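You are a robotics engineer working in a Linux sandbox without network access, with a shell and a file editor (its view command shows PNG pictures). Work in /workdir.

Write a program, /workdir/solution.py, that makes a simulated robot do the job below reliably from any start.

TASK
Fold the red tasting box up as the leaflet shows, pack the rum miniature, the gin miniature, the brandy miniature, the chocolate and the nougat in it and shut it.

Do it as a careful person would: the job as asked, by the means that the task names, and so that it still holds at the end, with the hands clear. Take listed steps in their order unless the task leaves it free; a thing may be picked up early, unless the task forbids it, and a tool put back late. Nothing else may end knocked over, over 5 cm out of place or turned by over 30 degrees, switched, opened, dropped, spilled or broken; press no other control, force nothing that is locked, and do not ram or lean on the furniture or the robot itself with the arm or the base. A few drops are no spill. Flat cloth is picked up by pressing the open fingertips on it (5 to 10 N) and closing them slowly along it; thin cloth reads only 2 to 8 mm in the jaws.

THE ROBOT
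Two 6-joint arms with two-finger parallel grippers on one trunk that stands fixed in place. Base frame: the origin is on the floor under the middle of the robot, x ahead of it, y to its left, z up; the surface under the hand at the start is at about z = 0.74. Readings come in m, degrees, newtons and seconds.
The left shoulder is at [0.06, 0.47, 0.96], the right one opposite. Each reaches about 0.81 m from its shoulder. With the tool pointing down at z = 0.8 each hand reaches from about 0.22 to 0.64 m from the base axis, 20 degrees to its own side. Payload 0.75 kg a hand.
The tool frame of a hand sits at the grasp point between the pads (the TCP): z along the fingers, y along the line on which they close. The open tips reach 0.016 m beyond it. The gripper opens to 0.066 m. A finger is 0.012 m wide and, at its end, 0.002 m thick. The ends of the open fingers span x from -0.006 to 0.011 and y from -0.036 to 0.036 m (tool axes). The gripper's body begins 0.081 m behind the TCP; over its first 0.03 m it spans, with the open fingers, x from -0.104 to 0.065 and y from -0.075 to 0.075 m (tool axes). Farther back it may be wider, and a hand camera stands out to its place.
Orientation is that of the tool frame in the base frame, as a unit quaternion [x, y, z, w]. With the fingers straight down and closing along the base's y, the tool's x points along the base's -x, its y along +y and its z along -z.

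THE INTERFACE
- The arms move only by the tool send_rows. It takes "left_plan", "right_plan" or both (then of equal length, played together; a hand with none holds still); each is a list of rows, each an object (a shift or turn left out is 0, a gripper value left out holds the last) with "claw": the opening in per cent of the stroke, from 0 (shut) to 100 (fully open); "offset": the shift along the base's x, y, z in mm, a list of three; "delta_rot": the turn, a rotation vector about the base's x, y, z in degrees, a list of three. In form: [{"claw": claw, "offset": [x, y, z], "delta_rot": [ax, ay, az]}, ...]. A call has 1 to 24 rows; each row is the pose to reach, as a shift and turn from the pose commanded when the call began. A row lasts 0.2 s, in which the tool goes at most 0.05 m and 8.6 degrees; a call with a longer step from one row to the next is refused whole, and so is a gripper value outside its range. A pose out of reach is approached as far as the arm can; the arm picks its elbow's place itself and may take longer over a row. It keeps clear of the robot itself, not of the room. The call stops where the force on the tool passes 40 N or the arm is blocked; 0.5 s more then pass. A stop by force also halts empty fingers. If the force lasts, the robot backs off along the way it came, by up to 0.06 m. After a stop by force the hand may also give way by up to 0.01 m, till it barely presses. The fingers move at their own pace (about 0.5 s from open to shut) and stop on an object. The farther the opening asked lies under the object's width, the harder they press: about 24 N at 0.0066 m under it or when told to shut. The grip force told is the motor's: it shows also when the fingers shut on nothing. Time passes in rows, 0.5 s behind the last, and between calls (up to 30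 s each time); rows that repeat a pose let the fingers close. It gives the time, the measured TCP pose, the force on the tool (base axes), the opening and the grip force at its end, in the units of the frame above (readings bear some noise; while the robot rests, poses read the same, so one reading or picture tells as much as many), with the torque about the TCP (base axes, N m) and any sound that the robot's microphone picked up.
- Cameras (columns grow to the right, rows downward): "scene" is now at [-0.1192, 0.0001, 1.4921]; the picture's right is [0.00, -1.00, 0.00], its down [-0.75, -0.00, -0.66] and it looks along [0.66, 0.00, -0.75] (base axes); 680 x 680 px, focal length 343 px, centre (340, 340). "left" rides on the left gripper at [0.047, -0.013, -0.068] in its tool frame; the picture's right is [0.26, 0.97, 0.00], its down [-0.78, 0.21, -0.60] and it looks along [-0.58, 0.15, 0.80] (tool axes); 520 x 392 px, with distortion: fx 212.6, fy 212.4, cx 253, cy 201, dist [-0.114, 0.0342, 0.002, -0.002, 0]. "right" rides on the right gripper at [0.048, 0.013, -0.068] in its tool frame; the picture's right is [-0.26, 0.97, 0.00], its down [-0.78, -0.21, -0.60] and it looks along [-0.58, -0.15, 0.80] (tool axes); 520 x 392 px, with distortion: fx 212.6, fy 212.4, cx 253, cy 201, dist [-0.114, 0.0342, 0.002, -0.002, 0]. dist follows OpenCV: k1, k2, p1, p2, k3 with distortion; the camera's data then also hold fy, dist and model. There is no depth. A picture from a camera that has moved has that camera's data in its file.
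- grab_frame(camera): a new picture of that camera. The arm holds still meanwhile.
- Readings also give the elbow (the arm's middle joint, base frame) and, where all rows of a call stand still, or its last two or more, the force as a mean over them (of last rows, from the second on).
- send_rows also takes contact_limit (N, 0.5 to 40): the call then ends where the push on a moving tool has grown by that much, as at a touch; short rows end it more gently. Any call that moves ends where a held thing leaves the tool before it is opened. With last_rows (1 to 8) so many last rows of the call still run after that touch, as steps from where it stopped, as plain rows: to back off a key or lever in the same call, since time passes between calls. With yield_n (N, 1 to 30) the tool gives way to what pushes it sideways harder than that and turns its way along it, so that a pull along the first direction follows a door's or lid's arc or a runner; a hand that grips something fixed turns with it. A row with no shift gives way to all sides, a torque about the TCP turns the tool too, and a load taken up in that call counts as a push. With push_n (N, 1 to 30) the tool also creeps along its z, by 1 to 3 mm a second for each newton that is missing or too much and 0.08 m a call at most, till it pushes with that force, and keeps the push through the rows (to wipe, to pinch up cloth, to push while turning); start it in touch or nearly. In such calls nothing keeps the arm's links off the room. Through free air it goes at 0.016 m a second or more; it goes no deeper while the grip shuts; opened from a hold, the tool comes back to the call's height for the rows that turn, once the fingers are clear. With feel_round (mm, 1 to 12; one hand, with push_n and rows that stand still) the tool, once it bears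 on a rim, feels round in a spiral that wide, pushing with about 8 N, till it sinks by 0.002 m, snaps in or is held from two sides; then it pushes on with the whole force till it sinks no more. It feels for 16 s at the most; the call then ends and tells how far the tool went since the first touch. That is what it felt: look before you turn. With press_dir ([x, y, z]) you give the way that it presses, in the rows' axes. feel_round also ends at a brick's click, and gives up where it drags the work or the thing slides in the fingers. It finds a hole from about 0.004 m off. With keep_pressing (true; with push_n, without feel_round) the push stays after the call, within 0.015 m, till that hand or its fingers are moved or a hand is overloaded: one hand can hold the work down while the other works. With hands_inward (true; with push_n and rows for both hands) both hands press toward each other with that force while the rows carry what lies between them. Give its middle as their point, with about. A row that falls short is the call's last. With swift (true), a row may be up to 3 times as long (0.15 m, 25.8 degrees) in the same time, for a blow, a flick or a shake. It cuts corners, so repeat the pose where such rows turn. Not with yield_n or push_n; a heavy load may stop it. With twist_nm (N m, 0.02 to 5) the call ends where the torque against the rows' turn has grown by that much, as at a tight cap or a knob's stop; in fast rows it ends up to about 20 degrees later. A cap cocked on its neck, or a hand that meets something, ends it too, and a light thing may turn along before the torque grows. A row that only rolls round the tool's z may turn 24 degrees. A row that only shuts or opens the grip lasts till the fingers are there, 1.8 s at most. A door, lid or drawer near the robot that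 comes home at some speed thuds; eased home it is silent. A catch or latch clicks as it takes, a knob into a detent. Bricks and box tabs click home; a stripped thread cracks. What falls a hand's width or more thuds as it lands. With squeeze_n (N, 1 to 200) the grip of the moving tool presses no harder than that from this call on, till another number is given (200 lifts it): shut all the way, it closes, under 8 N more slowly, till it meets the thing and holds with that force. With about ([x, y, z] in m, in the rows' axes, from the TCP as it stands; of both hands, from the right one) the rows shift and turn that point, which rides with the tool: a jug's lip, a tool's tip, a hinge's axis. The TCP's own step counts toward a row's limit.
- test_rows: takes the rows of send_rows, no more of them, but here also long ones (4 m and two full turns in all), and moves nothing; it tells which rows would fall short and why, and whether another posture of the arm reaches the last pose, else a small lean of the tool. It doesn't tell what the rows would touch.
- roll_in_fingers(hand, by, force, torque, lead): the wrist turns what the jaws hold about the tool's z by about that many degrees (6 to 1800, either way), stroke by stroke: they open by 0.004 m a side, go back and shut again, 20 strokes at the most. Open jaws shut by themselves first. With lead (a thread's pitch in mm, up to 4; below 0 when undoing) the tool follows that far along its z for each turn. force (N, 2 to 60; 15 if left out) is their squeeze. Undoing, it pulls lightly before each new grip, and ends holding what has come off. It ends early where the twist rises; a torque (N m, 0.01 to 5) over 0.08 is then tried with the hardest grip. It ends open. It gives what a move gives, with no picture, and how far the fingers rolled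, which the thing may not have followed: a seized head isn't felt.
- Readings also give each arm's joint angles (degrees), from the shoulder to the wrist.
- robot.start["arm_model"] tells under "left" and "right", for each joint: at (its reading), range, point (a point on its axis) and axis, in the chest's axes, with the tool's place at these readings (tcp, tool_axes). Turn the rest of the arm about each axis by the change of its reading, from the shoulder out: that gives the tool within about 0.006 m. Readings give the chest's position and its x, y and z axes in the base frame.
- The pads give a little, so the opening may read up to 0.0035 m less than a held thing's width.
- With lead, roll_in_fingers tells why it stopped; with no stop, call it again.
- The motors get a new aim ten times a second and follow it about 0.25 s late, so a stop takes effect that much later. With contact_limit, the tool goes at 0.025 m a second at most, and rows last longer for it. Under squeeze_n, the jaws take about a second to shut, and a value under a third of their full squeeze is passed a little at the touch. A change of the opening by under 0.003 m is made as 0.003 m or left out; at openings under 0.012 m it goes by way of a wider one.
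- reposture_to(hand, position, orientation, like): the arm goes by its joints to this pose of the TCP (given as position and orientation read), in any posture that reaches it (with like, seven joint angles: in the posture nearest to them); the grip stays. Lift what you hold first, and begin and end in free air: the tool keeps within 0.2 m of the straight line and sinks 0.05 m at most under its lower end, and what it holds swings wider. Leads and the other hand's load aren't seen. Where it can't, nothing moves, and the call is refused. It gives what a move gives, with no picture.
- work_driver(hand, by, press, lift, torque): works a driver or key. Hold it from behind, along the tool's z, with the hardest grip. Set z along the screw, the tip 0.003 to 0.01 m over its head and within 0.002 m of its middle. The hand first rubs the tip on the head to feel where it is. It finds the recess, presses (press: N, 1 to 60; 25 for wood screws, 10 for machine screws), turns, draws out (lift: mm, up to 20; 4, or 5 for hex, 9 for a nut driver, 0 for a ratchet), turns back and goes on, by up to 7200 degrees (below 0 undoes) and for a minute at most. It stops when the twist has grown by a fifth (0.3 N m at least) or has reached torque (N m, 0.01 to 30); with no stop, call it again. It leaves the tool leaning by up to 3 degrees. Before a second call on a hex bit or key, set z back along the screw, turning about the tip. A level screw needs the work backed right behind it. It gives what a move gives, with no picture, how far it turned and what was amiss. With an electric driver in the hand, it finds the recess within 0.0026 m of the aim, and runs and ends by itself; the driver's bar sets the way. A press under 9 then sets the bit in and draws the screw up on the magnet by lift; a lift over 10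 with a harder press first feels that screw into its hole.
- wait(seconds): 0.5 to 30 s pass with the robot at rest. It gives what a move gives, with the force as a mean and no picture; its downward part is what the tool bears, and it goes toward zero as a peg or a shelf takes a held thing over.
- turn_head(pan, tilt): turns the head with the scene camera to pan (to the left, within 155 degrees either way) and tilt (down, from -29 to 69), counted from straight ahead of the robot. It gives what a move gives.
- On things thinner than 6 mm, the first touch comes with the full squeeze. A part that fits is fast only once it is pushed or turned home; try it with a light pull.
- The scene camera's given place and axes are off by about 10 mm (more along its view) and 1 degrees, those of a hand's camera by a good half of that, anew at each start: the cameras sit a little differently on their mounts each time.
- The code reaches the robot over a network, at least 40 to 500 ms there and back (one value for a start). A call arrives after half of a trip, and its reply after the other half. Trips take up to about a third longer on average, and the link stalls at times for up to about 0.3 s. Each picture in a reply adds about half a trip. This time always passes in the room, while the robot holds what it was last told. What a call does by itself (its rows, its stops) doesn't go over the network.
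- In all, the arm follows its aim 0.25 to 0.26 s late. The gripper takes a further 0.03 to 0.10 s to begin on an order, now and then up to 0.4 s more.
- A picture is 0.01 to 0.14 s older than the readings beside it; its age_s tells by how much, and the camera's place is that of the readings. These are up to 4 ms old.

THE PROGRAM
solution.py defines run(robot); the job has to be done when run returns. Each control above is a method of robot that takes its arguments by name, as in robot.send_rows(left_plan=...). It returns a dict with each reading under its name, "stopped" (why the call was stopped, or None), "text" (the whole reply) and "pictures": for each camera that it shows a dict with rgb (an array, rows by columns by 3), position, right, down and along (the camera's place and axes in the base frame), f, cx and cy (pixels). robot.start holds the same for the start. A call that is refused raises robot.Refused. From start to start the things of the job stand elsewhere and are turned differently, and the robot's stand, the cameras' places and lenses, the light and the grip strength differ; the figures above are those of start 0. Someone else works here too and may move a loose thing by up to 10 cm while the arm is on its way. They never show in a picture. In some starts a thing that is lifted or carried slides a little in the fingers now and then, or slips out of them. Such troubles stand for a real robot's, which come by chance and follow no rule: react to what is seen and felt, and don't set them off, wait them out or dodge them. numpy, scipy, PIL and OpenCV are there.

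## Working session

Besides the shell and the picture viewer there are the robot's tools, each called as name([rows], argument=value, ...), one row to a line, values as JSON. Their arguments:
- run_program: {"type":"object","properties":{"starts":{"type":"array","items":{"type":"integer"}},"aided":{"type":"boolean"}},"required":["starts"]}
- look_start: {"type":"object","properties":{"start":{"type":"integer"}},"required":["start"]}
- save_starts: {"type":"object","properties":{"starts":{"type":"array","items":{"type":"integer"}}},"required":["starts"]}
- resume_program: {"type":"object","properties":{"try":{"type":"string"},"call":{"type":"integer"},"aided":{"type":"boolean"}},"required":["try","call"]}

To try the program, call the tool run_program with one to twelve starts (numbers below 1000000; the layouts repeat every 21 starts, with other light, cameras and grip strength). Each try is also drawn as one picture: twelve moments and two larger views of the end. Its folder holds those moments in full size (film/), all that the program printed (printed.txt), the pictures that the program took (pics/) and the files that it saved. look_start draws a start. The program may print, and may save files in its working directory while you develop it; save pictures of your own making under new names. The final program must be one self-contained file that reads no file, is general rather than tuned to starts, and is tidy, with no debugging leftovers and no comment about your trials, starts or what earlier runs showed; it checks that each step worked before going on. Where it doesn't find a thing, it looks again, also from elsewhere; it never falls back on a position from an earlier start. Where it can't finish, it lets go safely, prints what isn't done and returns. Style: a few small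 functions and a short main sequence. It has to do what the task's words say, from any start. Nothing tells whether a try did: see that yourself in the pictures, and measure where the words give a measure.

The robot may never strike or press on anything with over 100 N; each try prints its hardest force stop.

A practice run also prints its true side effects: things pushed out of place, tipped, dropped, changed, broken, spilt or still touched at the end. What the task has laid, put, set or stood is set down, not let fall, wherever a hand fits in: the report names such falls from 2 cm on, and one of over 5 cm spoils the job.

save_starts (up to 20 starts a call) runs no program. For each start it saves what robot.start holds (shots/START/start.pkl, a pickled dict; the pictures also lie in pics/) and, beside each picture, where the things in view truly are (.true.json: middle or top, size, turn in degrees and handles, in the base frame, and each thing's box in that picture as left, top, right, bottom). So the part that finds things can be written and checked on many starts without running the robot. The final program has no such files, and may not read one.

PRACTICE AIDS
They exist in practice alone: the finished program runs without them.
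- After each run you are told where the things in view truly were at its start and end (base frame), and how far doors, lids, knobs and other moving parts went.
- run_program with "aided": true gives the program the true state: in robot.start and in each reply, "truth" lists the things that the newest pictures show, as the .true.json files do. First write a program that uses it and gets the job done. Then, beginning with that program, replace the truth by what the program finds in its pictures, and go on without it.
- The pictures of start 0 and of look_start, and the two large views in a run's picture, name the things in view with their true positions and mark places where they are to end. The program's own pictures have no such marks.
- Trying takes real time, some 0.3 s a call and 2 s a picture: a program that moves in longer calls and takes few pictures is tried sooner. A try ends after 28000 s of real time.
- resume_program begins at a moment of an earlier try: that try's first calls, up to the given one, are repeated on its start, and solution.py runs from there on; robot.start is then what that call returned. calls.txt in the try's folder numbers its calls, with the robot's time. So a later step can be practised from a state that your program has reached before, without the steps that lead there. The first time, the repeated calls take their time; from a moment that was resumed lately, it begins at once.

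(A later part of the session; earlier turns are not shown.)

run_program(starts=[0,6,9,11,13,4], aided=true)

```text
start 0: the program ran to its end; ended at 1308 s after 560 calls; force stops 2, the hardest at 43 N; side effects: none; picture: runs/075_start0/film.png
truly, at the start (base frame, m): red tasting box middle [0.395, 0.125, 0.741], turned 137.0 degrees; rum miniature middle [0.529, -0.433, 0.75], turned -111.0 degrees; red tasting box inside top [0.394, 0.123, 0.743], turned 137.0 degrees; gin miniature middle [0.375, -0.299, 0.75], turned -10.0 degrees; brandy miniature middle [0.282, -0.233, 0.75], turned 91.0 degrees; chocolate middle [0.371, 0.387, 0.749], turned -27.0 degrees; nougat middle [0.645, 0.408, 0.749], turned 132.0 degrees; red tasting box left lid wing middle [0.345, -0.1, 0.741], turned to 0.0 degrees (shut 90.0, open 0.0); red tasting box lid middle [0.262, -0.02, 0.741], turned to -0.0 degrees (shut 90.0, open 0.0); red tasting box lid flap middle [0.201, -0.087, 0.741], turned to 0.0 degrees (shut 90.0, open 0.0); red tasting box left back ear middle [0.42, -0.034, 0.741], turned to 0.0 degrees (shut 90.0, open 0.0); red tasting box right back ear middle [0.235, 0.136, 0.741], turned to 0.0 degrees (shut 90.0, open 0.0); red tasting box back wall middle [0.327, 0.05, 0.741], turned to -0.0 degrees (shut 90.0, open 0.0); red tasting box right side middle [0.302, 0.21, 0.741], turned to 0.0 degrees (shut 90.0, open 0.0); red tasting box right lid wing middle [0.175, 0.056, 0.741], turned to 0.0 degrees (shut 90.0, open 0.0); red tasting box left side middle [0.488, 0.04, 0.741], turned to 0.0 degrees (shut 90.0, open 0.0)
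truly, at the end (base frame, m): red tasting box middle [0.362, -0.026, 0.742], turned 178.0 degrees; rum miniature middle [0.529, -0.433, 0.75], turned -111.0 degrees; red tasting box inside top [0.362, -0.028, 0.743], turned 178.0 degrees; gin miniature middle [0.318, -0.436, 0.75], turned 179.0 degrees; brandy miniature middle [0.4, -0.435, 0.75], turned 179.0 degrees; chocolate middle [0.328, 0.415, 0.749], turned -91.0 degrees; nougat middle [0.468, 0.413, 0.749], turned 89.0 degrees; red tasting box lid flap middle [0.353, -0.314, 0.742], turned to 0.1 degrees (shut 90.0, open 0.0); red tasting box lid middle [0.356, -0.223, 0.742], turned to 0.0 degrees (shut 90.0, open 0.0); red tasting box right lid wing middle [0.24, -0.222, 0.742], turned to 0.4 degrees (shut 90.0, open 0.0); red tasting box left lid wing middle [0.471, -0.229, 0.742], turned to 0.1 degrees (shut 90.0, open 0.0); red tasting box wall top middle [0.366, 0.078, 0.783], turned to 57.7 degrees (shut 90.0, open 0.0); red tasting box back wall middle [0.359, -0.127, 0.742], turned to -0.0 degrees (shut 90.0, open 0.0); red tasting box right back ear middle [0.282, -0.098, 0.769], turned to 87.3 degrees (shut 90.0, open 0.0); red tasting box inner wall middle [0.365, 0.056, 0.797], turned to 42.8 degrees (shut 90.0, open 0.0); red tasting box left back ear middle [0.437, -0.103, 0.768], turned to 87.3 degrees (shut 90.0, open 0.0)
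truly, parts that move: red tasting box left lid wing turns from 90 (shut) to 0 (open) degrees: 0 at the start, -0.3 to 0.1 on the way, 0.1 at the end; red tasting box lid turns from 90 (shut) to 0 (open) degrees: -0 at the start, -0 to 0.7 on the way, 0 at the end; red tasting box lid flap turns from 90 (shut) to 0 (open) degrees: 0 at the start, 0 to 0.1 on the way, 0.1 at the end; red tasting box left back ear turns from 90 (shut) to 0 (open) degrees: 0 at the start, -9.4 to 150.5 on the way, 87.3 at the end; red tasting box right back ear turns from 90 (shut) to 0 (open) degrees: 0 at the start, -3.7 to 150.3 on the way, 87.3 at the end; red tasting box back wall turns from 90 (shut) to 0 (open) degrees: -0 at the start, -0.9 to 0.2 on the way, -0 at the end; red tasting box right side turns from 90 (shut) to 0 (open) degrees: 0 at the start, 0 to 137 on the way, 81.9 at the end; red tasting box right lid wing turns from 90 (shut) to 0 (open) degrees: 0 at the start, 0 to 0.4 on the way, 0.4 at the end
FAILED roll the front wall over 560 the inner wall's tabs won't click into their slots
0@0 1@35 2@112 3@285 4@350 ri58 in43 nbe87 fbe87 real 1259s (moves 1163 pics 67)

start 6: the program ran to its end; ended at 2129 s after 945 calls; force stops 1, the hardest at 40 N; side effects: none; picture: runs/075_start6/film.png
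truly, at the start (base frame, m): red tasting box middle [0.426, 0.088, 0.741], turned -173.0 degrees; rum miniature middle [0.426, -0.34, 0.75], turned 172.0 degrees; red tasting box inside top [0.426, 0.087, 0.743], turned -173.0 degrees; gin miniature middle [0.563, -0.296, 0.75], turned 135.0 degrees; brandy miniature middle [0.327, -0.238, 0.75], turned 126.0 degrees; chocolate middle [0.341, 0.385, 0.749], turned 107.0 degrees; nougat middle [0.463, 0.353, 0.749], turned -152.0 degrees; red tasting box right lid wing middle [0.334, -0.123, 0.741], turned to 0.0 degrees (shut 90.0, open 0.0); red tasting box lid flap middle [0.459, -0.197, 0.741], turned to 0.0 degrees (shut 90.0, open 0.0); red tasting box lid middle [0.448, -0.106, 0.741], turned to 0.0 degrees (shut 90.0, open 0.0); red tasting box wall top middle [0.411, 0.216, 0.741], turned to -0.0 degrees (shut 90.0, open 0.0); red tasting box right back ear middle [0.313, -0.025, 0.741], turned to 0.0 degrees (shut 90.0, open 0.0); red tasting box front wall middle [0.414, 0.189, 0.741], turned to -0.0 degrees (shut 90.0, open 0.0); red tasting box inner wall middle [0.408, 0.243, 0.741], turned to 0.0 degrees (shut 90.0, open 0.0); red tasting box right front ear middle [0.289, 0.176, 0.741], turned to -0.0 degrees (shut 90.0, open 0.0); red tasting box back wall middle [0.437, -0.012, 0.741], turned to -0.0 degrees (shut 90.0, open 0.0)
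truly, at the end (base frame, m): red tasting box middle [0.389, -0.016, 0.741], turned 179.0 degrees; rum miniature middle [0.444, -0.003, 0.753], turned 178.0 degrees; red tasting box inside top [0.389, -0.017, 0.743], turned 179.0 degrees; gin miniature middle [0.334, 0.0, 0.753], turned 180.0 degrees; brandy miniature middle [0.388, -0.002, 0.753], turned 179.0 degrees; chocolate middle [0.435, -0.07, 0.752], turned -1.0 degrees; nougat middle [0.341, -0.066, 0.752], turned -1.0 degrees; red tasting box back wall middle [0.387, -0.092, 0.766], turned to 90.4 degrees (shut 90.0, open 0.0); red tasting box right back ear middle [0.312, -0.087, 0.766], turned to 89.8 degrees (shut 90.0, open 0.0); red tasting box wall top middle [0.39, 0.058, 0.789], turned to 91.7 degrees (shut 90.0, open 0.0); red tasting box front wall middle [0.391, 0.061, 0.766], turned to 89.4 degrees (shut 90.0, open 0.0); red tasting box inner wall middle [0.39, 0.054, 0.766], turned to 87.4 degrees (shut 90.0, open 0.0)
truly, parts that move: red tasting box right lid wing turns from 90 (shut) to 0 (open) degrees: 0 at the start, 0 to 137.1 on the way, 87.8 at the end; red tasting box lid flap turns from 90 (shut) to 0 (open) degrees: 0 at the start, 0 to 138.3 on the way, 88 at the end; red tasting box lid turns from 90 (shut) to 0 (open) degrees: 0 at the start, 0 to 92.2 on the way, 92.2 at the end; red tasting box wall top turns from 90 (shut) to 0 (open) degrees: -0 at the start, -0.2 to 92.1 on the way, 91.7 at the end; red tasting box right back ear turns from 90 (shut) to 0 (open) degrees: 0 at the start, -3.9 to 149.5 on the way, 89.8 at the end; red tasting box front wall turns from 90 (shut) to 0 (open) degrees: -0 at the start, -0.8 to 95.5 on the way, 89.4 at the end; red tasting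 box inner wall turns from 90 (shut) to 0 (open) degrees: 0 at the start, 0 to 115.3 on the way, 87.4 at the end; red tasting box right front ear turns from 90 (shut) to 0 (open) degrees: -0 at the start, -3.8 to 150.7 on the way, 89.6 at the end
DONE
0@0 1@35 2@130 3@256 4@329 5@489 6@657 7@684 8@898 fr89 ri92 in87 ba90 nbe90 fbe90 real 1815s (moves 1637 pics 131)

start 9: the program ran to its end; ended at 844 s after 419 calls; force stops 1, the hardest at 40 N; side effects: none; picture: runs/075_start9/film.png
truly, at the start (base frame, m): red tasting box middle [0.33, -0.185, 0.741], turned 17.0 degrees; rum miniature middle [0.291, -0.429, 0.75], turned 5.0 degrees; red tasting box inside top [0.33, -0.183, 0.743], turned 17.0 degrees; gin miniature middle [0.514, -0.401, 0.75], turned -101.0 degrees; brandy miniature middle [0.279, -0.581, 0.75], turned -58.0 degrees; chocolate middle [0.246, 0.242, 0.749], turned 32.0 degrees; nougat middle [0.466, 0.258, 0.749], turned 96.0 degrees; red tasting box back wall middle [0.301, -0.088, 0.741], turned to -0.0 degrees (shut 90.0, open 0.0); red tasting box lid middle [0.274, 0.003, 0.741], turned to -0.0 degrees (shut 90.0, open 0.0); red tasting box left lid wing middle [0.163, -0.027, 0.741], turned to 0.0 degrees (shut 90.0, open 0.0); red tasting box left back ear middle [0.181, -0.125, 0.741], turned to 0.0 degrees (shut 90.0, open 0.0); red tasting box right lid wing middle [0.384, 0.039, 0.741], turned to 0.0 degrees (shut 90.0, open 0.0); red tasting box right back ear middle [0.422, -0.053, 0.741], turned to 0.0 degrees (shut 90.0, open 0.0); red tasting box lid flap middle [0.248, 0.091, 0.741], turned to 0.0 degrees (shut 90.0, open 0.0); red tasting box left side middle [0.21, -0.221, 0.741],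 turned to 0.0 degrees (shut 90.0, open 0.0); red tasting box right side middle [0.451, -0.149, 0.741], turned to 0.0 degrees (shut 90.0, open 0.0)
truly, at the end (base frame, m): red tasting box middle [0.398, -0.07, 0.742], turned 13.0 degrees; rum miniature middle [0.318, -0.454, 0.75], turned -1.0 degrees; red tasting box inside top [0.397, -0.068, 0.743], turned 13.0 degrees; gin miniature middle [0.448, -0.44, 0.75], turned 0.0 degrees; brandy miniature middle [0.377, -0.43, 0.75], turned 0.0 degrees; chocolate middle [0.4, 0.415, 0.749], turned 89.0 degrees; nougat middle [0.327, 0.42, 0.749], turned 90.0 degrees; red tasting box right front ear middle [0.487, -0.126, 0.769], turned to 88.8 degrees (shut 90.0, open 0.0); red tasting box right side middle [0.499, -0.047, 0.766], turned to 83.5 degrees (shut 90.0, open 0.0); red tasting box front wall middle [0.419, -0.167, 0.751], turned to 23.9 degrees (shut 90.0, open 0.0); red tasting box left side middle [0.295, -0.093, 0.765], turned to 82.1 degrees (shut 90.0, open 0.0); red tasting box left back ear middle [0.305, -0.014, 0.769], turned to 86.9 degrees (shut 90.0, open 0.0); red tasting box wall top middle [0.424, -0.19, 0.764], turned to 35.3 degrees (shut 90.0, open 0.0); red tasting box right back ear middle [0.457, 0.019, 0.768], turned to 87.0 degrees (shut 90.0, open 0.0); red tasting box inner wall middle [0.425, -0.191, 0.79], turned to 30.0 degrees (shut 90.0, open 0.0); red tasting box left front ear middle [0.34, -0.159, 0.769], turned to 87.4 degrees (shut 90.0, open 0.0)
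truly, parts that move: red tasting box back wall turns from 90 (shut) to 0 (open) degrees: -0 at the start, -1 to 0.1 on the way, -0 at the end; red tasting box lid turns from 90 (shut) to 0 (open) degrees: -0 at the start, -0 to 0.8 on the way, 0 at the end; red tasting box left lid wing turns from 90 (shut) to 0 (open) degrees: 0 at the start, 0 to 0.1 on the way, 0.1 at the end; red tasting box left back ear turns from 90 (shut) to 0 (open) degrees: 0 at the start, -4.7 to 149.6 on the way, 86.9 at the end; red tasting box right lid wing turns from 90 (shut) to 0 (open) degrees: 0 at the start, 0 to 0.1 on the way, 0.1 at the end; red tasting box right back ear turns from 90 (shut) to 0 (open) degrees: 0 at the start, -8.2 to 149.9 on the way, 87 at the end; red tasting box lid flap turns from 90 (shut) to 0 (open) degrees: 0 at the start, 0 to 0 on the way, 0 at the end; red tasting box left side turns from 90 (shut) to 0 (open) degrees: 0 at the start, 0 to 137.7 on the way, 82.1 at the end
FAILED roll the front wall over 419 the left arm is too short
0@0 1@35 2@149 3@265 4@332 fr24 ri35 in30 ns82 nfe87 nbe87 fs84 ffe89 fbe87 real 764s (moves 690 pics 48)

start 11: the program ran to its end; ended at 1065 s after 489 calls; force stops 0; side effects: none; picture: runs/075_start11/film.png
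truly, at the start (base frame, m): red tasting box middle [0.367, -0.079, 0.741], turned 10.0 degrees; rum miniature middle [0.306, -0.328, 0.75], turned -7.0 degrees; red tasting box inside top [0.367, -0.078, 0.743], turned 10.0 degrees; gin miniature middle [0.379, -0.48, 0.75], turned -165.0 degrees; brandy miniature middle [0.652, -0.219, 0.75], turned -85.0 degrees; chocolate middle [0.321, 0.316, 0.749], turned -39.0 degrees; nougat middle [0.526, 0.458, 0.749], turned 14.0 degrees; red tasting box lid middle [0.332, 0.114, 0.741], turned to 0.0 degrees (shut 90.0, open 0.0); red tasting box lid flap middle [0.316, 0.203, 0.741], turned to 0.0 degrees (shut 90.0, open 0.0); red tasting box back wall middle [0.349, 0.02, 0.741], turned to -0.0 degrees (shut 90.0, open 0.0); red tasting box right lid wing middle [0.445, 0.137, 0.741], turned to 0.0 degrees (shut 90.0, open 0.0); red tasting box left lid wing middle [0.218, 0.096, 0.741], turned to 0.0 degrees (shut 90.0, open 0.0); red tasting box right back ear middle [0.473, 0.042, 0.741], turned to 0.0 degrees (shut 90.0, open 0.0); red tasting box inner wall middle [0.395, -0.232, 0.741], turned to -0.0 degrees (shut 90.0, open 0.0); red tasting box left back ear middle [0.226, -0.003, 0.741], turned to 0.0 degrees (shut 90.0, open 0.0); red tasting box wall top middle [0.39, -0.205, 0.741], turned to -0.0 degrees (shut 90.0, open 0.0)
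truly, at the end (base frame, m): red tasting box middle [0.364, 0.01, 0.742], turned 0.0 degrees; rum miniature middle [0.454, -0.428, 0.75], turned -1.0 degrees; red tasting box inside top [0.364, 0.011, 0.743], turned 0.0 degrees; gin miniature middle [0.379, -0.48, 0.75], turned -165.0 degrees; brandy miniature middle [0.534, -0.43, 0.75], turned -1.0 degrees; chocolate middle [0.326, 0.419, 0.749], turned -91.0 degrees; nougat middle [0.526, 0.458, 0.749], turned 14.0 degrees; red tasting box lid flap middle [0.364, 0.297, 0.742], turned to 0.1 degrees (shut 90.0, open 0.0); red tasting box lid middle [0.364, 0.206, 0.742], turned to -0.0 degrees (shut 90.0, open 0.0); red tasting box left lid wing middle [0.248, 0.209, 0.742], turned to 0.4 degrees (shut 90.0, open 0.0); red tasting box right lid wing middle [0.479, 0.209, 0.742], turned to 0.1 degrees (shut 90.0, open 0.0); red tasting box wall top middle [0.365, -0.095, 0.783], turned to 56.9 degrees (shut 90.0, open 0.0); red tasting box back wall middle [0.364, 0.11, 0.742], turned to -0.0 degrees (shut 90.0, open 0.0); red tasting box inner wall middle [0.365, -0.072, 0.794], turned to 50.1 degrees (shut 90.0, open 0.0); red tasting box left back ear middle [0.286, 0.084, 0.769], turned to 87.0 degrees (shut 90.0, open 0.0); red tasting box front wall middle [0.365, -0.082, 0.761], turned to 52.6 degrees (shut 90.0, open 0.0)
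truly, parts that move: red tasting box lid turns from 90 (shut) to 0 (open) degrees: 0 at the start, 0 to 0.4 on the way, -0 at the end; red tasting box lid flap turns from 90 (shut) to 0 (open) degrees: 0 at the start, 0 to 0.1 on the way, 0.1 at the end; red tasting box back wall turns from 90 (shut) to 0 (open) degrees: -0 at the start, -0.5 to 0.2 on the way, -0 at the end; red tasting box right lid wing turns from 90 (shut) to 0 (open) degrees: 0 at the start, 0 to 0.1 on the way, 0.1 at the end; red tasting box left lid wing turns from 90 (shut) to 0 (open) degrees: 0 at the start, 0 to 0.4 on the way, 0.4 at the end; red tasting box right back ear turns from 90 (shut) to 0 (open) degrees: 0 at the start, -8 to 152.3 on the way, 88.1 at the end; red tasting box inner wall turns from 90 (shut) to 0 (open) degrees: -0 at the start, -0 to 86.1 on the way, 50.1 at the end; red tasting box left back ear turns from 90 (shut) to 0 (open) degrees: 0 at the start, -4 to 150.3 on the way, 87 at the end
FAILED roll the front wall over 489 the inner wall's tabs won't click into their slots
0@0 1@35 2@93 3@214 4@278 fr53 ri57 in50 nbe87 real 1056s (moves 982 pics 48)

start 13: the program ran to its end; ended at 1065 s after 478 calls; force stops 2, the hardest at 42 N; side effects: none; picture: runs/075_start13/film.png
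truly, at the start (base frame, m): red tasting box middle [0.316, -0.079, 0.741], turned -2.0 degrees; rum miniature middle [0.243, -0.39, 0.75], turned -27.0 degrees; red tasting box inside top [0.316, -0.077, 0.743], turned -2.0 degrees; gin miniature middle [0.549, -0.314, 0.75], turned 102.0 degrees; brandy miniature middle [0.399, -0.473, 0.75], turned 94.0 degrees; chocolate middle [0.368, 0.368, 0.749], turned -67.0 degrees; nougat middle [0.507, 0.199, 0.749], turned 90.0 degrees; red tasting box back wall middle [0.32, 0.022, 0.741], turned to -0.0 degrees (shut 90.0, open 0.0); red tasting box right back ear middle [0.446, 0.016, 0.741], turned to 0.0 degrees (shut 90.0, open 0.0); red tasting box lid middle [0.324, 0.118, 0.741], turned to 0.0 degrees (shut 90.0, open 0.0); red tasting box inner wall middle [0.31, -0.233, 0.741], turned to -0.0 degrees (shut 90.0, open 0.0); red tasting box right side middle [0.442, -0.084, 0.741], turned to 0.0 degrees (shut 90.0, open 0.0); red tasting box right front ear middle [0.437, -0.186, 0.741], turned to -0.0 degrees (shut 90.0, open 0.0); red tasting box right lid wing middle [0.44, 0.116, 0.741], turned to 0.0 degrees (shut 90.0, open 0.0); red tasting box wall top middle [0.311, -0.207, 0.741], turned to -0.0 degrees (shut 90.0, open 0.0); red tasting box front wall middle [0.312, -0.179, 0.741], turned to -0.0 degrees (shut 90.0, open 0.0)
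truly, at the end (base frame, m): red tasting box middle [0.362, 0.024, 0.742], turned 3.0 degrees; rum miniature middle [0.575, -0.412, 0.75], turned 1.0 degrees; red tasting box inside top [0.362, 0.026, 0.743], turned 3.0 degrees; gin miniature middle [0.497, -0.415, 0.75], turned 1.0 degrees; brandy miniature middle [0.399, -0.473, 0.75], turned 94.0 degrees; chocolate middle [0.313, 0.435, 0.749], turned 93.0 degrees; nougat middle [0.396, 0.435, 0.749], turned -90.0 degrees; red tasting box lid flap middle [0.346, 0.311, 0.742], turned to 0.2 degrees (shut 90.0, open 0.0); red tasting box lid middle [0.351, 0.22, 0.742], turned to 0.0 degrees (shut 90.0, open 0.0); red tasting box left lid wing middle [0.235, 0.216, 0.742], turned to 0.3 degrees (shut 90.0, open 0.0); red tasting box right lid wing middle [0.466, 0.229, 0.742], turned to 0.1 degrees (shut 90.0, open 0.0); red tasting box wall top middle [0.368, -0.081, 0.783], turned to 51.1 degrees (shut 90.0, open 0.0); red tasting box back wall middle [0.356, 0.124, 0.742], turned to -0.0 degrees (shut 90.0, open 0.0); red tasting box inner wall middle [0.367, -0.059, 0.796], turned to 51.5 degrees (shut 90.0, open 0.0); red tasting box left back ear middle [0.28, 0.094, 0.769], turned to 86.8 degrees (shut 90.0, open 0.0); red tasting box right back ear middle [0.435, 0.102, 0.768], turned to 88.7 degrees (shut 90.0, open 0.0)
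truly, parts that move: red tasting box back wall turns from 90 (shut) to 0 (open) degrees: -0 at the start, -0.4 to 0.1 on the way, -0 at the end; red tasting box right back ear turns from 90 (shut) to 0 (open) degrees: 0 at the start, -8.2 to 153 on the way, 88.7 at the end; red tasting box lid turns from 90 (shut) to 0 (open) degrees: 0 at the start, 0 to 0.1 on the way, 0 at the end; red tasting box inner wall turns from 90 (shut) to 0 (open) degrees: -0 at the start, -0 to 88 on the way, 51.5 at the end; red tasting box right side turns from 90 (shut) to 0 (open) degrees: 0 at the start, 0 to 139.9 on the way, 83.7 at the end; red tasting box right front ear turns from 90 (shut) to 0 (open) degrees: -0 at the start, -8 to 150.9 on the way, 88 at the end; red tasting box right lid wing turns from 90 (shut) to 0 (open) degrees: 0 at the start, 0 to 0.1 on the way, 0.1 at the end; red tasting box wall top turns from 90 (shut) to 0 (open) degrees: -0 at the start, -0.2 to 87.7 on the way, 51.1 at the end
FAILED roll the front wall over 478 the inner wall's tabs won't click into their slots
0@0 1@35 2@109 3@217 4@283 ri51 in52 nbe87 fbe89 real 1027s (moves 951 pics 51)

start 4: the program ran to its end; ended at 1834 s after 812 calls; force stops 1, the hardest at 43 N; side effects: none; picture: runs/075_start4/film.png
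truly, at the start (base frame, m): red tasting box middle [0.442, -0.086, 0.741], turned -10.0 degrees; rum miniature middle [0.293, -0.326, 0.75], turned -163.0 degrees; red tasting box inside top [0.442, -0.084, 0.743], turned -10.0 degrees; gin miniature middle [0.56, -0.417, 0.75], turned -96.0 degrees; brandy miniature middle [0.441, -0.436, 0.75], turned 119.0 degrees; chocolate middle [0.313, 0.145, 0.749], turned -113.0 degrees; nougat middle [0.491, 0.36, 0.749], turned -136.0 degrees; red tasting box inner wall middle [0.415, -0.238, 0.741], turned to -0.0 degrees (shut 90.0, open 0.0); red tasting box wall top middle [0.42, -0.212, 0.741], turned to -0.0 degrees (shut 90.0, open 0.0); red tasting box front wall middle [0.424, -0.185, 0.741], turned to -0.0 degrees (shut 90.0, open 0.0); red tasting box left front ear middle [0.301, -0.165, 0.741], turned to -0.0 degrees (shut 90.0, open 0.0); red tasting box left back ear middle [0.336, 0.035, 0.741], turned to 0.0 degrees (shut 90.0, open 0.0); red tasting box left side middle [0.318, -0.064, 0.741], turned to 0.0 degrees (shut 90.0, open 0.0); red tasting box left lid wing middle [0.363, 0.131, 0.741], turned to 0.0 degrees (shut 90.0, open 0.0); red tasting box right front ear middle [0.548, -0.208, 0.741], turned to -0.0 degrees (shut 90.0, open 0.0); red tasting box back wall middle [0.46, 0.014, 0.741], turned to -0.0 degrees (shut 90.0, open 0.0)
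truly, at the end (base frame, m): red tasting box middle [0.389, 0.01, 0.741], turned 4.0 degrees; rum miniature middle [0.445, -0.002, 0.753], turned 4.0 degrees; red tasting box inside top [0.389, 0.012, 0.743], turned 4.0 degrees; gin miniature middle [0.334, -0.009, 0.753], turned 3.0 degrees; brandy miniature middle [0.389, -0.005, 0.753], turned 4.0 degrees; chocolate middle [0.435, 0.067, 0.752], turned -177.0 degrees; nougat middle [0.338, 0.06, 0.752], turned 5.0 degrees; red tasting box back wall middle [0.384, 0.086, 0.766], turned to 90.0 degrees (shut 90.0, open 0.0); red tasting box left back ear middle [0.31, 0.078, 0.766], turned to 89.6 degrees (shut 90.0, open 0.0); red tasting box wall top middle [0.394, -0.064, 0.789], turned to 91.6 degrees (shut 90.0, open 0.0); red tasting box right back ear middle [0.459, 0.088, 0.766], turned to 89.6 degrees (shut 90.0, open 0.0); red tasting box front wall middle [0.394, -0.067, 0.766], turned to 89.4 degrees (shut 90.0, open 0.0); red tasting box inner wall middle [0.393, -0.06, 0.766], turned to 87.5 degrees (shut 90.0, open 0.0)
truly, parts that move: red tasting box inner wall turns from 90 (shut) to 0 (open) degrees: -0 at the start, -0 to 114.9 on the way, 87.5 at the end; red tasting box wall top turns from 90 (shut) to 0 (open) degrees: -0 at the start, -0.2 to 91.9 on the way, 91.6 at the end; red tasting box front wall turns from 90 (shut) to 0 (open) degrees: -0 at the start, -1.3 to 99.7 on the way, 89.4 at the end; red tasting box left front ear turns from 90 (shut) to 0 (open) degrees: -0 at the start, -3.8 to 149.7 on the way, 89.6 at the end; red tasting box left back ear turns from 90 (shut) to 0 (open) degrees: 0 at the start, -4 to 149.7 on the way, 89.6 at the end; red tasting box left side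 turns from 90 (shut) to 0 (open) degrees: 0 at the start, 0 to 137.2 on the way, 89.5 at the end; red tasting box left lid wing turns from 90 (shut) to 0 (open) degrees: 0 at the start, 0 to 137 on the way, 87.8 at the end; red tasting box right front ear turns from 90 (shut) to 0 (open) degrees: -0 at the start, -4.1 to 151.3 on the way, 89.6 at the end
DONE
0@0 1@35 2@92 3@227 4@291 5@457 6@596 7@621 8@768 fr89 ri92 in88 ba90 nbe90 fbe90 real 1636s (moves 1486 pics 109)
```

```bash
cd /workdir; python3 sm.py 75
```

```text
## 075_start0 FAILED roll the front wall over 560 the inner wall's tabs won't click into their slots 0@0 1@35 2@112 3@285 4@350 ri58 in43 nbe87 fbe87 real 1259s (moves 1163 pics 67)
[0] [1] t u t u t u t u [2] b b b b b b b p p p O b b p p p O [3] b e [4] p rf ro L !409:work:(right hand):  43 N  OOR411(r) ro L ro L !496:work:(right hand):  43 N  OOR498(r) b ro L !560:fold_front:the inner wall's tabs won't click into their slo
## 075_start11 FAILED roll the front wall over 489 the inner wall's tabs won't click into their slots 0@0 1@35 2@93 3@214 4@278 fr53 ri57 in50 nbe87 real 1056s (moves 982 pics 48)
[0] [1] t u t u t u [2] b b p p O b b p p O [3] b e [4] p rf ro L ro L b ro L ro L !489:fold_front:the inner wall's tabs won't click into their slo
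## 075_start13 FAILED roll the front wall over 478 the inner wall's tabs won't click into their slots 0@0 1@35 2@109 3@217 4@283 ri51 in52 nbe87 fbe89 real 1027s (moves 951 pics 51)
[0] [1] t u t u t u t u [2] b p p O b p p p O [3] b e [4] p rf ro L !345:work:(left hand):  42 N  ro L b ro L !428:work:(left hand):  40 N  ro L !478:fold_front:the inner wall's tabs won't click into their slo
## 075_start4 DONE 0@0 1@35 2@92 3@227 4@291 5@457 6@596 7@621 8@768 fr89 ri92 in88 ba90 nbe90 fbe90 real 1636s (moves 1486 pics 109)
[0] [1] t u t u t u [2] b p p O b p p p p b O [3] b e [4] p rf ro L !341:work:(right hand):  43 N  OOR343(l) b b ro L b ro L <443 click, click> [5] p p O p p O b p p b O [6] b [7] t u t u t u t u t u [8] sw tw tf
## 075_start6 DONE 0@0 1@35 2@130 3@256 4@329 5@489 6@657 7@684 8@898 fr89 ri92 in87 ba90 nbe90 fbe90 real 1815s (moves 1637 pics 131)
[0] [1] t u t u t u t u t u [2] b p p b O b p p p O [3] b e [4] p rf ro !370:work:(left hand):  40 N  b b ro L b ro L <475 click, click> [5] p b p p O p p O b p p b O [6] b [7] t u t !731:check_held:the gin miniature isn't in the fingers u t u t u t u t u t u [8] sw tw tf
## 075_start9 FAILED roll the front wall over 419 the left arm is too short 0@0 1@35 2@149 3@265 4@332 fr24 ri35 in30 ns82 nfe87 nbe87 fs84 ffe89 fbe87 real 764s (moves 690 pics 48)
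[0] [1] t u t !66:check_held:the rum miniature isn't in the fingers u t u t u t u [2] b p p O b p p p O [3] b e [4] p rf ro L !385:work:(right hand):  40 N  OOR387(l) b ro L !419:motor_angles:the left arm is too short
```

```bash
cd /workdir && cat > t4 <<'E'
#!/bin/sh
# compact stage-4 trace
./tr $1 $2 $3 | grep -vE "^[0-9]+ (travel|settle|let_go|hold_down|bring)" | sed -E 's/ nbe[0-9]+//; s/ fbe[0-9]+//; s/<roll_over//; s/roll_over/ro/; s/raise_front/rf/; s/ w0.0 g[0-9]+//; s/ stopped in row ([0-9]+).*/ STOP r\1/; s/ hand out of reach.*/ OOR/' | grep -v FAILED | cut -c1-170
E
chmod +x t4; ./t4 075_start11 290 395
```

```text
302 rf R[0 -177 33] e[0 -1 0] F[-2 -2 3] w60.2 g0 | ri3 in17 ns82 nfe87 fs84 ffe87 | 363 10 0 
304 rf R[4 -62 82] e[4 2 6] F[-4 -5 4] w59.9 g0 | fr89 ri8 in18 ns82 nfe89 fs84 ffe89 | 363 9 0 
305 wait<rf L[2 15 6] e[2 -1 3] F[-6 9 23] w40.0 g0 R[3 -62 80] e[3 3 3] F[-2 -4 2] w60.2 g1 | fr90 ri7 in18 ns82 nfe90 fs84 ffe90 | 363 9 0 
306 rf R[30 -192 61] e[0 0 -1] F[-3 -1 2] | fr48 ri6 in18 ns82 nfe88 fs84 ffe87 | 363 9 0 
307 ro R[60 -136 24] e[0 1 0] F[-3 -3 2] | fr48 ri6 in18 ns82 nfe88 fs84 ffe87 | 363 9 0 
308 ro R[60 -71 53] e[0 -2 -2] F[-2 -5 0] w44.8 g0 | fr93 ri16 in30 ns82 nfe108 fs83 ffe114 | 363 9 0 
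309 ro R[61 -66 45] e[1 -2 -2] F[-7 -10 12] w45.1 g0 | fr94 ri48 in37 ns81 nfe118 fs82 ffe128 | 363 9 0 
310 ro R[60 -67 45] e[0 3 1] F[0 5 11] w41.4 g4 | fr91 ri54 in37 ns83 nfe116 fs83 ffe114 | 363 9 0 
311 ro R[61 -63 47] e[1 7 12] F[-9 -6 22] w32.8 g2 | fr92 ri60 in38 ns88 nfe119 fs88 ffe116 | 363 9 0 
314 ro L[3 113 109] e[1 -2 1] F[5 -3 -2] | fr92 ri64 in36 nfe119 fs89 ffe116 | 363 9 0 
317 ro R[64 -58 47] e[4 10 24] F[-10 -11 30] w28.8 g12 | fr92 ri67 in36 ns92 nfe118 fs91 ffe116 | 366 11 0 
318 ro R[64 -58 48] e[4 13 34] F[-13 -14 30] w27.7 g30 | fr92 ri65 in40 ns92 nfe117 fs92 ffe115 | 366 11 0 
319 latch L[-93 -20 87] e[-1 2 -2] F[-2 6 0] | fr91 ri61 in45 ns92 nfe115 fs92 ffe114 | 366 11 0 
324 latch R[65 -59 46] e[4 13 32] F[-8 -8 30] w26.6 g10 | fr91 ri57 in56 ns92 nfe110 fs92 ffe110 | 367 11 0 
330 latch R[65 -59 46] e[5 12 31] F[-10 -10 29] w26.3 g4 | fr91 ri58 in58 ns92 nfe108 fs92 ffe108 | 367 12 0 
331 latch L[-72 -70 53] e[0 2 -1] F[-1 1 31] | fr91 ri61 in57 ns92 nfe106 fs92 ffe106 | 367 12 0 
332 wait<latch L[-72 -70 50] e[0 2 -4] F[-1 0 30] R[61 -64 18] e[1 8 3] F[-1 1 6] w23.2 g2 | fr90 ri97 in61 ns90 nfe90 fs90 ffe90 | 368 11 0 
333 latch R[61 -63 15] e[1 8 7] F[2 4 18] w23.8 g9 | fr90 ri96 in62 ns90 nfe90 fs90 ffe90 | 368 10 0 
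334 latch R[61 -66 15] e[1 5 0] F[5 4 -3] w23.5 g9 | fr90 ri96 in62 ns90 nfe90 fs90 ffe90 | 369 8 -2 
335 latch R[61 -67 15] e[1 4 1] F[4 5 -3] w23.8 g4 | fr89 ri96 in62 ns90 nfe90 fs90 ffe90 | 370 8 -2 
336 latch L[-72 -71 50] e[0 1 -4] F[0 -1 34] | fr89 ri96 in62 ns90 nfe90 fs90 ffe90 | 370 7 -2 
337 wait<latch L[-72 -71 50] e[-1 1 -4] F[-1 0 33] R[61 -68 15] e[0 4 0] F[3 4 -1] w23.8 g4 | fr89 ri97 in62 ns90 nfe90 fs90 ffe90 | 370 7 -2 
338 latch R[61 -68 12] e[1 4 4] F[-3 -3 19] w24.4 g9 | fr89 ri97 in62 ns90 nfe90 fs90 ffe90 | 370 7 -2 
339 latch R[61 -68 12] e[1 4 -2] F[8 8 -3] w24.4 g9 | fr89 ri96 in62 ns90 nfe90 fs90 ffe90 | 370 7 -2 
340 latch R[61 -68 12] e[1 4 -2] F[5 6 -4] w24.6 g4 | fr89 ri96 in62 ns90 nfe90 fs90 ffe90 | 370 7 -2 
341 latch L[-73 -72 50] e[-1 1 -4] F[-1 0 35] | fr89 ri96 in62 ns90 nfe90 fs90 ffe90 | 370 6 -3 
342 wait<latch L[-73 -72 50] e[-1 1 -4] F[0 0 35] R[61 -70 13] e[1 2 -2] F[4 5 -3] w24.6 g4 | fr89 ri96 in62 ns90 nfe90 fs90 ffe90 | 371 6 -3 
343 latch R[61 -70 11] e[1 2 2] F[-3 -3 15] w24.9 g8 | fr89 ri96 in62 ns90 nfe90 fs90 ffe90 | 371 6 -3 
344 latch R[61 -70 10] e[1 2 -4] F[2 1 -5] w25.2 g8 | fr89 ri96 in63 ns90 nfe90 fs90 ffe90 | 371 6 -3 
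345 latch R[61 -68 11] e[1 3 -4] F[3 3 1] w30.2 g1 | fr89 ri96 in58 ns90 nfe90 fs90 ffe90 | 371 6 -3 
346 latch L[-91 -23 88] e[1 0 -1] F[3 -6 -1] | fr89 ri96 in58 ns90 nfe90 fs90 ffe90 | 371 6 -3 
357 ro R[61 -137 23] e[1 0 0] F[-4 -1 3] | fr52 ri57 in33 ns82 nfe87 fs84 ffe87 | 372 13 -2 
358 ro R[58 -70 52] e[-2 0 -4] F[0 -2 -2] w45.6 g1 | fr80 ri55 in33 ns82 nfe88 fs84 ffe88 | 372 13 -2 
359 ro R[58 -65 41] e[-1 -1 -7] F[-3 -4 5] w45.9 g1 | fr82 ri62 in42 ns85 nfe94 fs85 ffe90 | 372 13 -2 
360 ro R[57 -67 38] e[-3 3 -5] F[6 10 6] w41.7 g5 | fr81 ri61 in54 ns87 nfe92 fs86 ffe88 | 372 13 -2 
361 ro R[57 -73 25] e[-3 -2 -10] F[-3 -1 5] w33.0 g2 | fr88 ri92 in62 ns89 nfe90 fs89 ffe90 | 372 13 -2 
364 ro L[2 113 110] e[2 -1 3] F[4 -3 -1] | fr88 ri92 in53 nfe90 fs89 ffe90 | 373 5 -3 
367 ro R[59 -76 13] e[-1 -6 -10] F[-5 -7 7] w23.8 g3 | fr89 ri96 in63 ns90 nfe90 fs90 ffe90 | 373 2 -3 
368 ro R[62 -73 14] e[2 -1 -1] F[-6 -8 7] w22.7 g31 | fr89 ri95 in65 ns90 nfe90 fs90 ffe90 | 375 4 -2 
369 latch L[-93 -20 87] e[-1 2 -2] F[-1 6 0] | fr89 ri93 in68 ns90 nfe90 fs90 ffe90 | 375 4 -2 
371 latch R[62 -73 14] e[2 -1 -1] F[-3 -6 6] w21.6 g11 | fr89 ri90 in72 ns89 nfe90 fs89 ffe90 | 375 5 -2 
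373 latch R[62 -73 14] e[2 -1 -1] F[1 0 8] w22.1 g4 | fr89 ri90 in72 ns89 nfe90 fs89 ffe90 | 375 5 -2 
374 latch L[-73 -70 48] e[-1 2 -6] F[0 0 28] | fr89 ri90 in72 ns89 nfe90 fs89 ffe90 | 375 5 -2 
375 wait<latch L[-73 -70 48] e[-1 2 -6] F[0 0 28] R[62 -73 13] e[2 -1 -1] F[-3 -5 6] w22.7 g4 | fr89 ri91 in70 ns89 nfe90 fs89 ffe90 | 375 5 -2 
376 latch R[63 -72 10] e[3 0 1] F[0 -2 16] w24.1 g8 | fr89 ri92 in70 ns89 nfe90 fs89 ffe90 | 375 5 -2 
377 latch R[62 -74 9] e[2 -2 -5] F[6 5 -6] w23.8 g8 | fr89 ri92 in70 ns89 nfe90 fs89 ffe90 | 376 4 -3 
378 latch R[62 -74 10] e[2 -2 -5] F[1 -1 -3] w24.1 g4 | fr89 ri92 in69 ns89 nfe90 fs89 ffe90 | 376 3 -3 
379 latch L[-73 -70 48] e[-1 2 -6] F[-1 2 30] | fr89 ri92 in68 ns89 nfe90 fs89 ffe90 | 376 3 -3 
380 wait<latch L[-73 -70 48] e[-1 2 -6] F[-1 1 31] R[61 -74 11] e[2 -2 -4] F[1 -1 -4] w24.4 g4 | fr89 ri93 in67 ns90 nfe90 fs90 ffe90 | 376 3 -3 
381 latch R[62 -74 7] e[2 -2 -2] F[-1 -3 14] w25.8 g9 | fr89 ri94 in66 ns90 nfe90 fs90 ffe90 | 376 3 -3 
382 latch R[61 -74 7] e[1 -2 -7] F[3 1 -4] w25.2 g8 | fr89 ri94 in66 ns90 nfe90 fs90 ffe90 | 376 3 -3 
383 latch R[61 -74 8] e[1 -2 -7] F[4 4 -5] w25.5 g4 | fr89 ri94 in66 ns90 nfe90 fs90 ffe90 | 376 3 -3 
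384 latch L[-73 -70 47] e[-1 2 -7] F[-2 3 32] | fr89 ri95 in65 ns90 nfe90 fs90 ffe90 | 376 3 -3 
385 wait<latch L[-73 -70 47] e[-1 2 -7] F[0 2 35] R[61 -74 8] e[1 -2 -6] F[4 2 -5] w25.8 g5 | fr89 ri96 in63 ns90 nfe90 fs90 ffe90 | 376 3 -3 
386 latch R[62 -74 6] e[2 -2 -2] F[-1 -2 13] w26.6 g7 | fr89 ri96 in63 ns90 nfe90 fs90 ffe90 | 376 3 -3 
387 latch R[61 -75 6] e[1 -3 -9] F[5 4 -7] w26.6 g8 | fr89 ri96 in63 ns90 nfe90 fs90 ffe90 | 377 2 -4 
388 latch R[61 -73 5] e[1 -1 -10] F[1 2 0] w29.7 g0 | fr89 ri97 in62 ns90 nfe90 fs90 ffe90 | 377 2 -4 
389 latch L[-93 -25 89] e[-1 -3 0] F[3 -7 -1] | fr89 ri96 in60 ns90 nfe90 fs90 ffe90 | 377 2 -4 
ENDED the inner wall's tabs won't click into their slots
```

```bash
cd /workdir && ./t4 075_start0 360 412;  ./t4 075_start13 305 346
```

```text
360 prise R[-1 -147 20] e[-1 -4 -1] F[-5 -9 24] w47.7 g11 | ri14 in35 ns82 nfe88 fs84 ffe88 | 364 8 0 
361 wait<prise R[-1 -146 20] e[-1 -4 -1] F[-3 -9 24] w47.4 g12 | ri11 in38 ns82 nfe88 fs84 ffe88 | 364 8 0 
374 rf R[-1 -178 33] e[-1 -2 0] F[-2 -3 2] w58.8 g0 | ri2 in17 ns82 nfe88 fs84 ffe88 | 366 16 -1 
376 rf R[4 -62 82] e[4 2 5] F[-2 -6 6] w58.8 g0 | fr87 ri7 in18 ns82 nfe89 fs84 ffe89 | 366 16 -1 
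377 wait<rf R[4 -61 82] e[4 3 6] F[-2 -5 4] w58.8 g0 L[1 14 7] e[1 -2 4] F[-6 8 25] w40.0 g0 | fr88 ri6 in18 ns82 nfe89 fs84 ffe89 | 366 16 -1 
378 rf R[30 -192 62] e[0 0 1] F[-3 0 3] | fr48 ri5 in18 ns82 nfe88 fs84 ffe88 | 366 16 -1 
379 ro R[59 -135 24] e[-1 1 0] F[-4 -2 2] | fr48 ri5 in18 ns82 nfe88 fs84 ffe88 | 367 16 -1 
380 ro R[61 -71 55] e[1 -1 0] F[-1 -5 0] w44.8 g0 | fr92 ri14 in29 ns82 nfe103 fs84 ffe107 | 367 16 -1 
381 ro R[61 -65 43] e[1 -2 -4] F[-3 -6 7] w45.5 g1 | fr93 ri47 in38 ns81 nfe116 fs81 ffe118 | 367 16 -1 
382 ro R[61 -68 43] e[1 1 0] F[3 4 11] w42.2 g4 | fr88 ri53 in40 ns83 nfe110 fs83 ffe112 | 367 15 -1 
383 ro R[62 -64 43] e[1 6 8] F[-5 -2 18] w34.4 g3 | fr92 ri59 in41 ns89 nfe116 fs89 ffe118 | 367 15 -1 
386 ro L[1 114 111] e[2 1 2] F[4 -3 -2] | fr92 ri62 in41 nfe116 fs91 ffe118 | 367 15 -1 
389 ro R[63 -61 44] e[3 7 21] F[-9 -9 26] w29.6 g11 | fr91 ri64 in42 ns92 nfe115 fs92 ffe115 | 368 16 0 
390 ro R[65 -60 45] e[4 11 30] F[-9 -11 27] w28.9 g22 | fr91 ri62 in46 ns92 nfe114 fs92 ffe114 | 369 18 0 
391 latch L[-91 -21 90] e[1 2 1] F[-1 5 0] | fr91 ri59 in50 ns92 nfe112 fs92 ffe112 | 369 18 0 
393 latch R[65 -61 42] e[4 11 28] F[-6 -8 26] w27.4 g8 | fr91 ri57 in60 ns92 nfe108 fs92 ffe108 | 370 18 0 
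395 latch R[65 -61 42] e[4 11 27] F[-7 -7 26] w27.4 g3 | fr91 ri57 in61 ns92 nfe106 fs92 ffe106 | 370 18 0 
396 latch L[-72 -72 57] e[-1 0 3] F[-2 6 32] | fr91 ri60 in60 ns92 nfe105 fs92 ffe105 | 370 18 0 
397 wait<latch R[60 -66 15] e[0 6 1] F[0 3 4] w26.6 g2 L[-73 -72 53] e[-1 1 -1] F[-2 4 31] | fr90 ri97 in61 ns90 nfe90 fs90 ffe90 | 370 18 0 
398 latch R[60 -65 13] e[0 7 4] F[3 4 16] w23.7 g8 | fr90 ri97 in61 ns90 nfe90 fs90 ffe90 | 370 17 -1 
399 latch R[60 -67 13] e[0 5 -1] F[3 3 -2] w23.7 g8 | fr90 ri96 in61 ns90 nfe90 fs90 ffe90 | 371 16 -1 
400 latch R[60 -67 13] e[0 4 -1] F[5 5 -3] w24.1 g2 | fr90 ri96 in61 ns90 nfe90 fs90 ffe90 | 371 16 -2 
401 latch L[-73 -74 53] e[-1 -1 -1] F[-1 -3 38] | fr89 ri97 in62 ba-1 ns90 nfe90 fs90 ffe90 | 371 15 -2 1
402 wait<latch R[60 -69 14] e[0 3 -1] F[3 5 -2] w23.7 g2 L[-73 -74 53] e[-1 -1 -1] F[-2 4 33] | fr89 ri97 in62 ns90 nfe90 fs90 ffe90 | 371 15 -2 
403 latch R[60 -68 11] e[0 4 2] F[0 0 15] w24.1 g8 | fr89 ri96 in62 ns90 nfe90 fs90 ffe90 | 371 15 -2 
404 latch R[60 -68 11] e[0 4 -4] F[4 3 -5] w24.1 g8 | fr89 ri96 in63 ns90 nfe90 fs90 ffe90 | 371 15 -2 
405 latch R[59 -69 12] e[-1 3 -2] F[1 1 -2] w24.1 g3 | fr89 ri96 in63 ns90 nfe90 fs90 ffe90 | 372 14 -2 
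406 latch L[-73 -74 53] e[-1 -2 -1] F[-2 4 38] | fr89 ri96 in62 ns90 nfe90 fs90 ffe90 | 372 14 -2 
407 wait<latch R[59 -70 13] e[-1 2 -2] F[1 1 -2] w24.1 g2 L[-73 -74 53] e[-1 -2 -1] F[-2 4 38] | fr89 ri96 in62 ns90 nfe90 fs90 ffe90 | 372 14 -2 
408 latch R[60 -69 9] e[0 3 1] F[0 2 15] w24.4 g9 | fr89 ri96 in63 ns90 nfe90 fs90 ffe90 | 372 14 -2 
409 latch R[59 -70 9] e[-1 2 -5] F[-3 -3 1] w24.4 g9 | fr89 ri96 in63 ns90 nfe90 fs90 ffe90 | 372 14 -2 !! STOP r2
ENDED the inner wall's tabs won't click into their slots
307 rf R[0 -177 34] e[0 -1 1] F[-3 -2 2] w59.1 g0 | ri3 in16 ns82 fs84 ffe88 | 366 23 0 
309 rf R[3 -63 81] e[3 1 4] F[-2 -6 5] w58.9 g0 | fr88 ri8 in18 nfe89 fs84 ffe89 | 366 22 0 
310 wait<rf L[2 13 6] e[3 -2 3] F[-6 9 23] w39.6 g0 R[3 -62 81] e[3 2 4] F[-2 -5 4] w58.9 g0 | fr89 ri8 in18 nfe89 fs84 ffe89 | 366 22 0 
311 rf R[30 -191 61] e[0 0 -1] F[-4 1 2] | fr48 ri6 in18 ns82 fs84 ffe88 | 366 22 0 
312 ro R[59 -137 22] e[-1 0 -1] F[-4 -3 3] | fr48 ri6 in18 ns82 fs84 ffe88 | 366 22 0 
313 ro R[60 -71 54] e[0 -1 -2] F[-2 -5 0] w44.4 g0 | fr92 ri15 in29 ns81 fs83 ffe110 | 366 22 0 
314 ro R[61 -66 44] e[1 -3 -4] F[-4 -5 7] w48.1 g1 | fr93 ri47 in37 ns81 fs83 ffe119 | 366 22 0 
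315 ro R[61 -69 43] e[1 1 -1] F[3 5 9] w41.4 g4 | fr86 ri55 in42 ns84 fs83 ffe91 | 366 22 0 
316 ro R[61 -72 30] e[1 -2 -5] F[-1 -1 7] w33.8 g2 | fr87 ri72 in69 ns87 fs87 ffe89 | 366 22 0 
319 ro L[4 111 108] e[2 -1 0] F[4 -2 -2] | fr88 ri76 in69 fs88 ffe89 | 366 21 0 
322 ro R[59 -76 13] e[-1 -7 -10] F[-4 -7 6] w24.8 g2 | fr88 ri85 in73 nfe90 fs89 ffe90 | 366 12 -1 
323 ro R[61 -74 12] e[1 -2 -3] F[-5 -7 6] w20.0 g14 | fr89 ri85 in79 nfe90 fs89 ffe90 | 366 15 0 
324 latch L[-92 -21 87] e[0 1 -2] F[-1 6 0] | fr89 ri85 in80 ns89 nfe90 fs89 ffe90 | 366 15 0 
327 latch R[61 -74 12] e[1 -2 -3] F[-3 -6 4] w19.8 g9 | fr89 ri84 in81 ns89 nfe90 fs89 ffe90 | 366 15 0 
331 latch R[61 -74 12] e[1 -2 -3] F[-5 -6 4] w20.0 g4 | fr89 ri83 in82 ns89 nfe90 fs89 ffe90 | 366 15 0 
332 latch L[-73 -71 50] e[-1 2 -4] F[-3 5 28] | fr89 ri84 in82 ns89 nfe90 fs89 ffe90 | 366 15 0 
333 wait<latch L[-73 -71 49] e[-1 2 -5] F[-2 4 28] R[61 -74 12] e[1 -2 -3] F[-2 -5 5] w20.2 g5 | fr89 ri84 in81 ns89 nfe90 fs89 ffe90 | 366 15 0 
334 latch R[62 -74 8] e[2 -2 0] F[-5 -5 15] w21.2 g7 | fr89 ri84 in80 ns89 nfe90 fs89 ffe90 | 366 15 0 
335 latch R[62 -75 8] e[2 -3 -7] F[8 7 -3] w21.2 g8 | fr89 ri84 in80 ns89 nfe90 fs89 ffe90 | 367 15 -1 
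336 latch R[61 -76 9] e[1 -4 -6] F[6 4 -5] w21.4 g4 | fr89 ri84 in80 ns89 nfe90 fs89 ffe90 | 367 14 -1 
337 latch L[-73 -71 49] e[-1 1 -5] F[-2 6 31] | fr89 ri85 in80 ns89 nfe90 fs89 ffe90 | 367 14 -1 
338 wait<latch L[-73 -71 49] e[-1 1 -5] F[-2 4 32] R[61 -76 9] e[1 -4 -6] F[4 4 -6] w21.6 g4 | fr89 ri86 in78 ns89 nfe90 fs89 ffe90 | 367 14 -1 
339 latch R[61 -76 7] e[1 -3 -1] F[-3 -4 14] w22.3 g8 | fr89 ri86 in78 ns89 nfe90 fs89 ffe90 | 367 14 -1 
340 latch R[61 -77 6] e[1 -5 -9] F[3 2 -6] w22.3 g8 | fr89 ri86 in78 ns89 nfe90 fs89 ffe90 | 368 13 -2 
341 latch R[60 -77 6] e[1 -5 -8] F[0 -1 -4] w22.5 g4 | fr89 ri86 in78 ns89 nfe90 fs89 ffe90 | 368 13 -2 
342 latch L[-73 -71 49] e[-1 1 -5] F[-2 1 36] | fr89 ri86 in77 ns89 nfe90 fs89 ffe90 | 368 13 -2 
343 wait<latch L[-73 -71 49] e[-1 1 -5] F[-2 3 36] R[60 -77 8] e[0 -5 -7] F[2 1 -5] w22.8 g5 | fr89 ri87 in76 ns89 nfe90 fs89 ffe90 | 368 13 -2 
344 latch R[61 -76 5] e[1 -4 -3] F[-3 -4 13] w23.7 g8 | fr89 ri88 in76 ns89 nfe90 fs89 ffe90 | 368 13 -2 
345 latch R[61 -76 5] e[1 -4 -10] F[4 4 2] w23.0 g6 | fr89 ri86 in78 ns89 nfe90 fs89 ffe90 | 368 13 -1 !! STOP r3
ENDED the inner wall's tabs won't click into their slots
```

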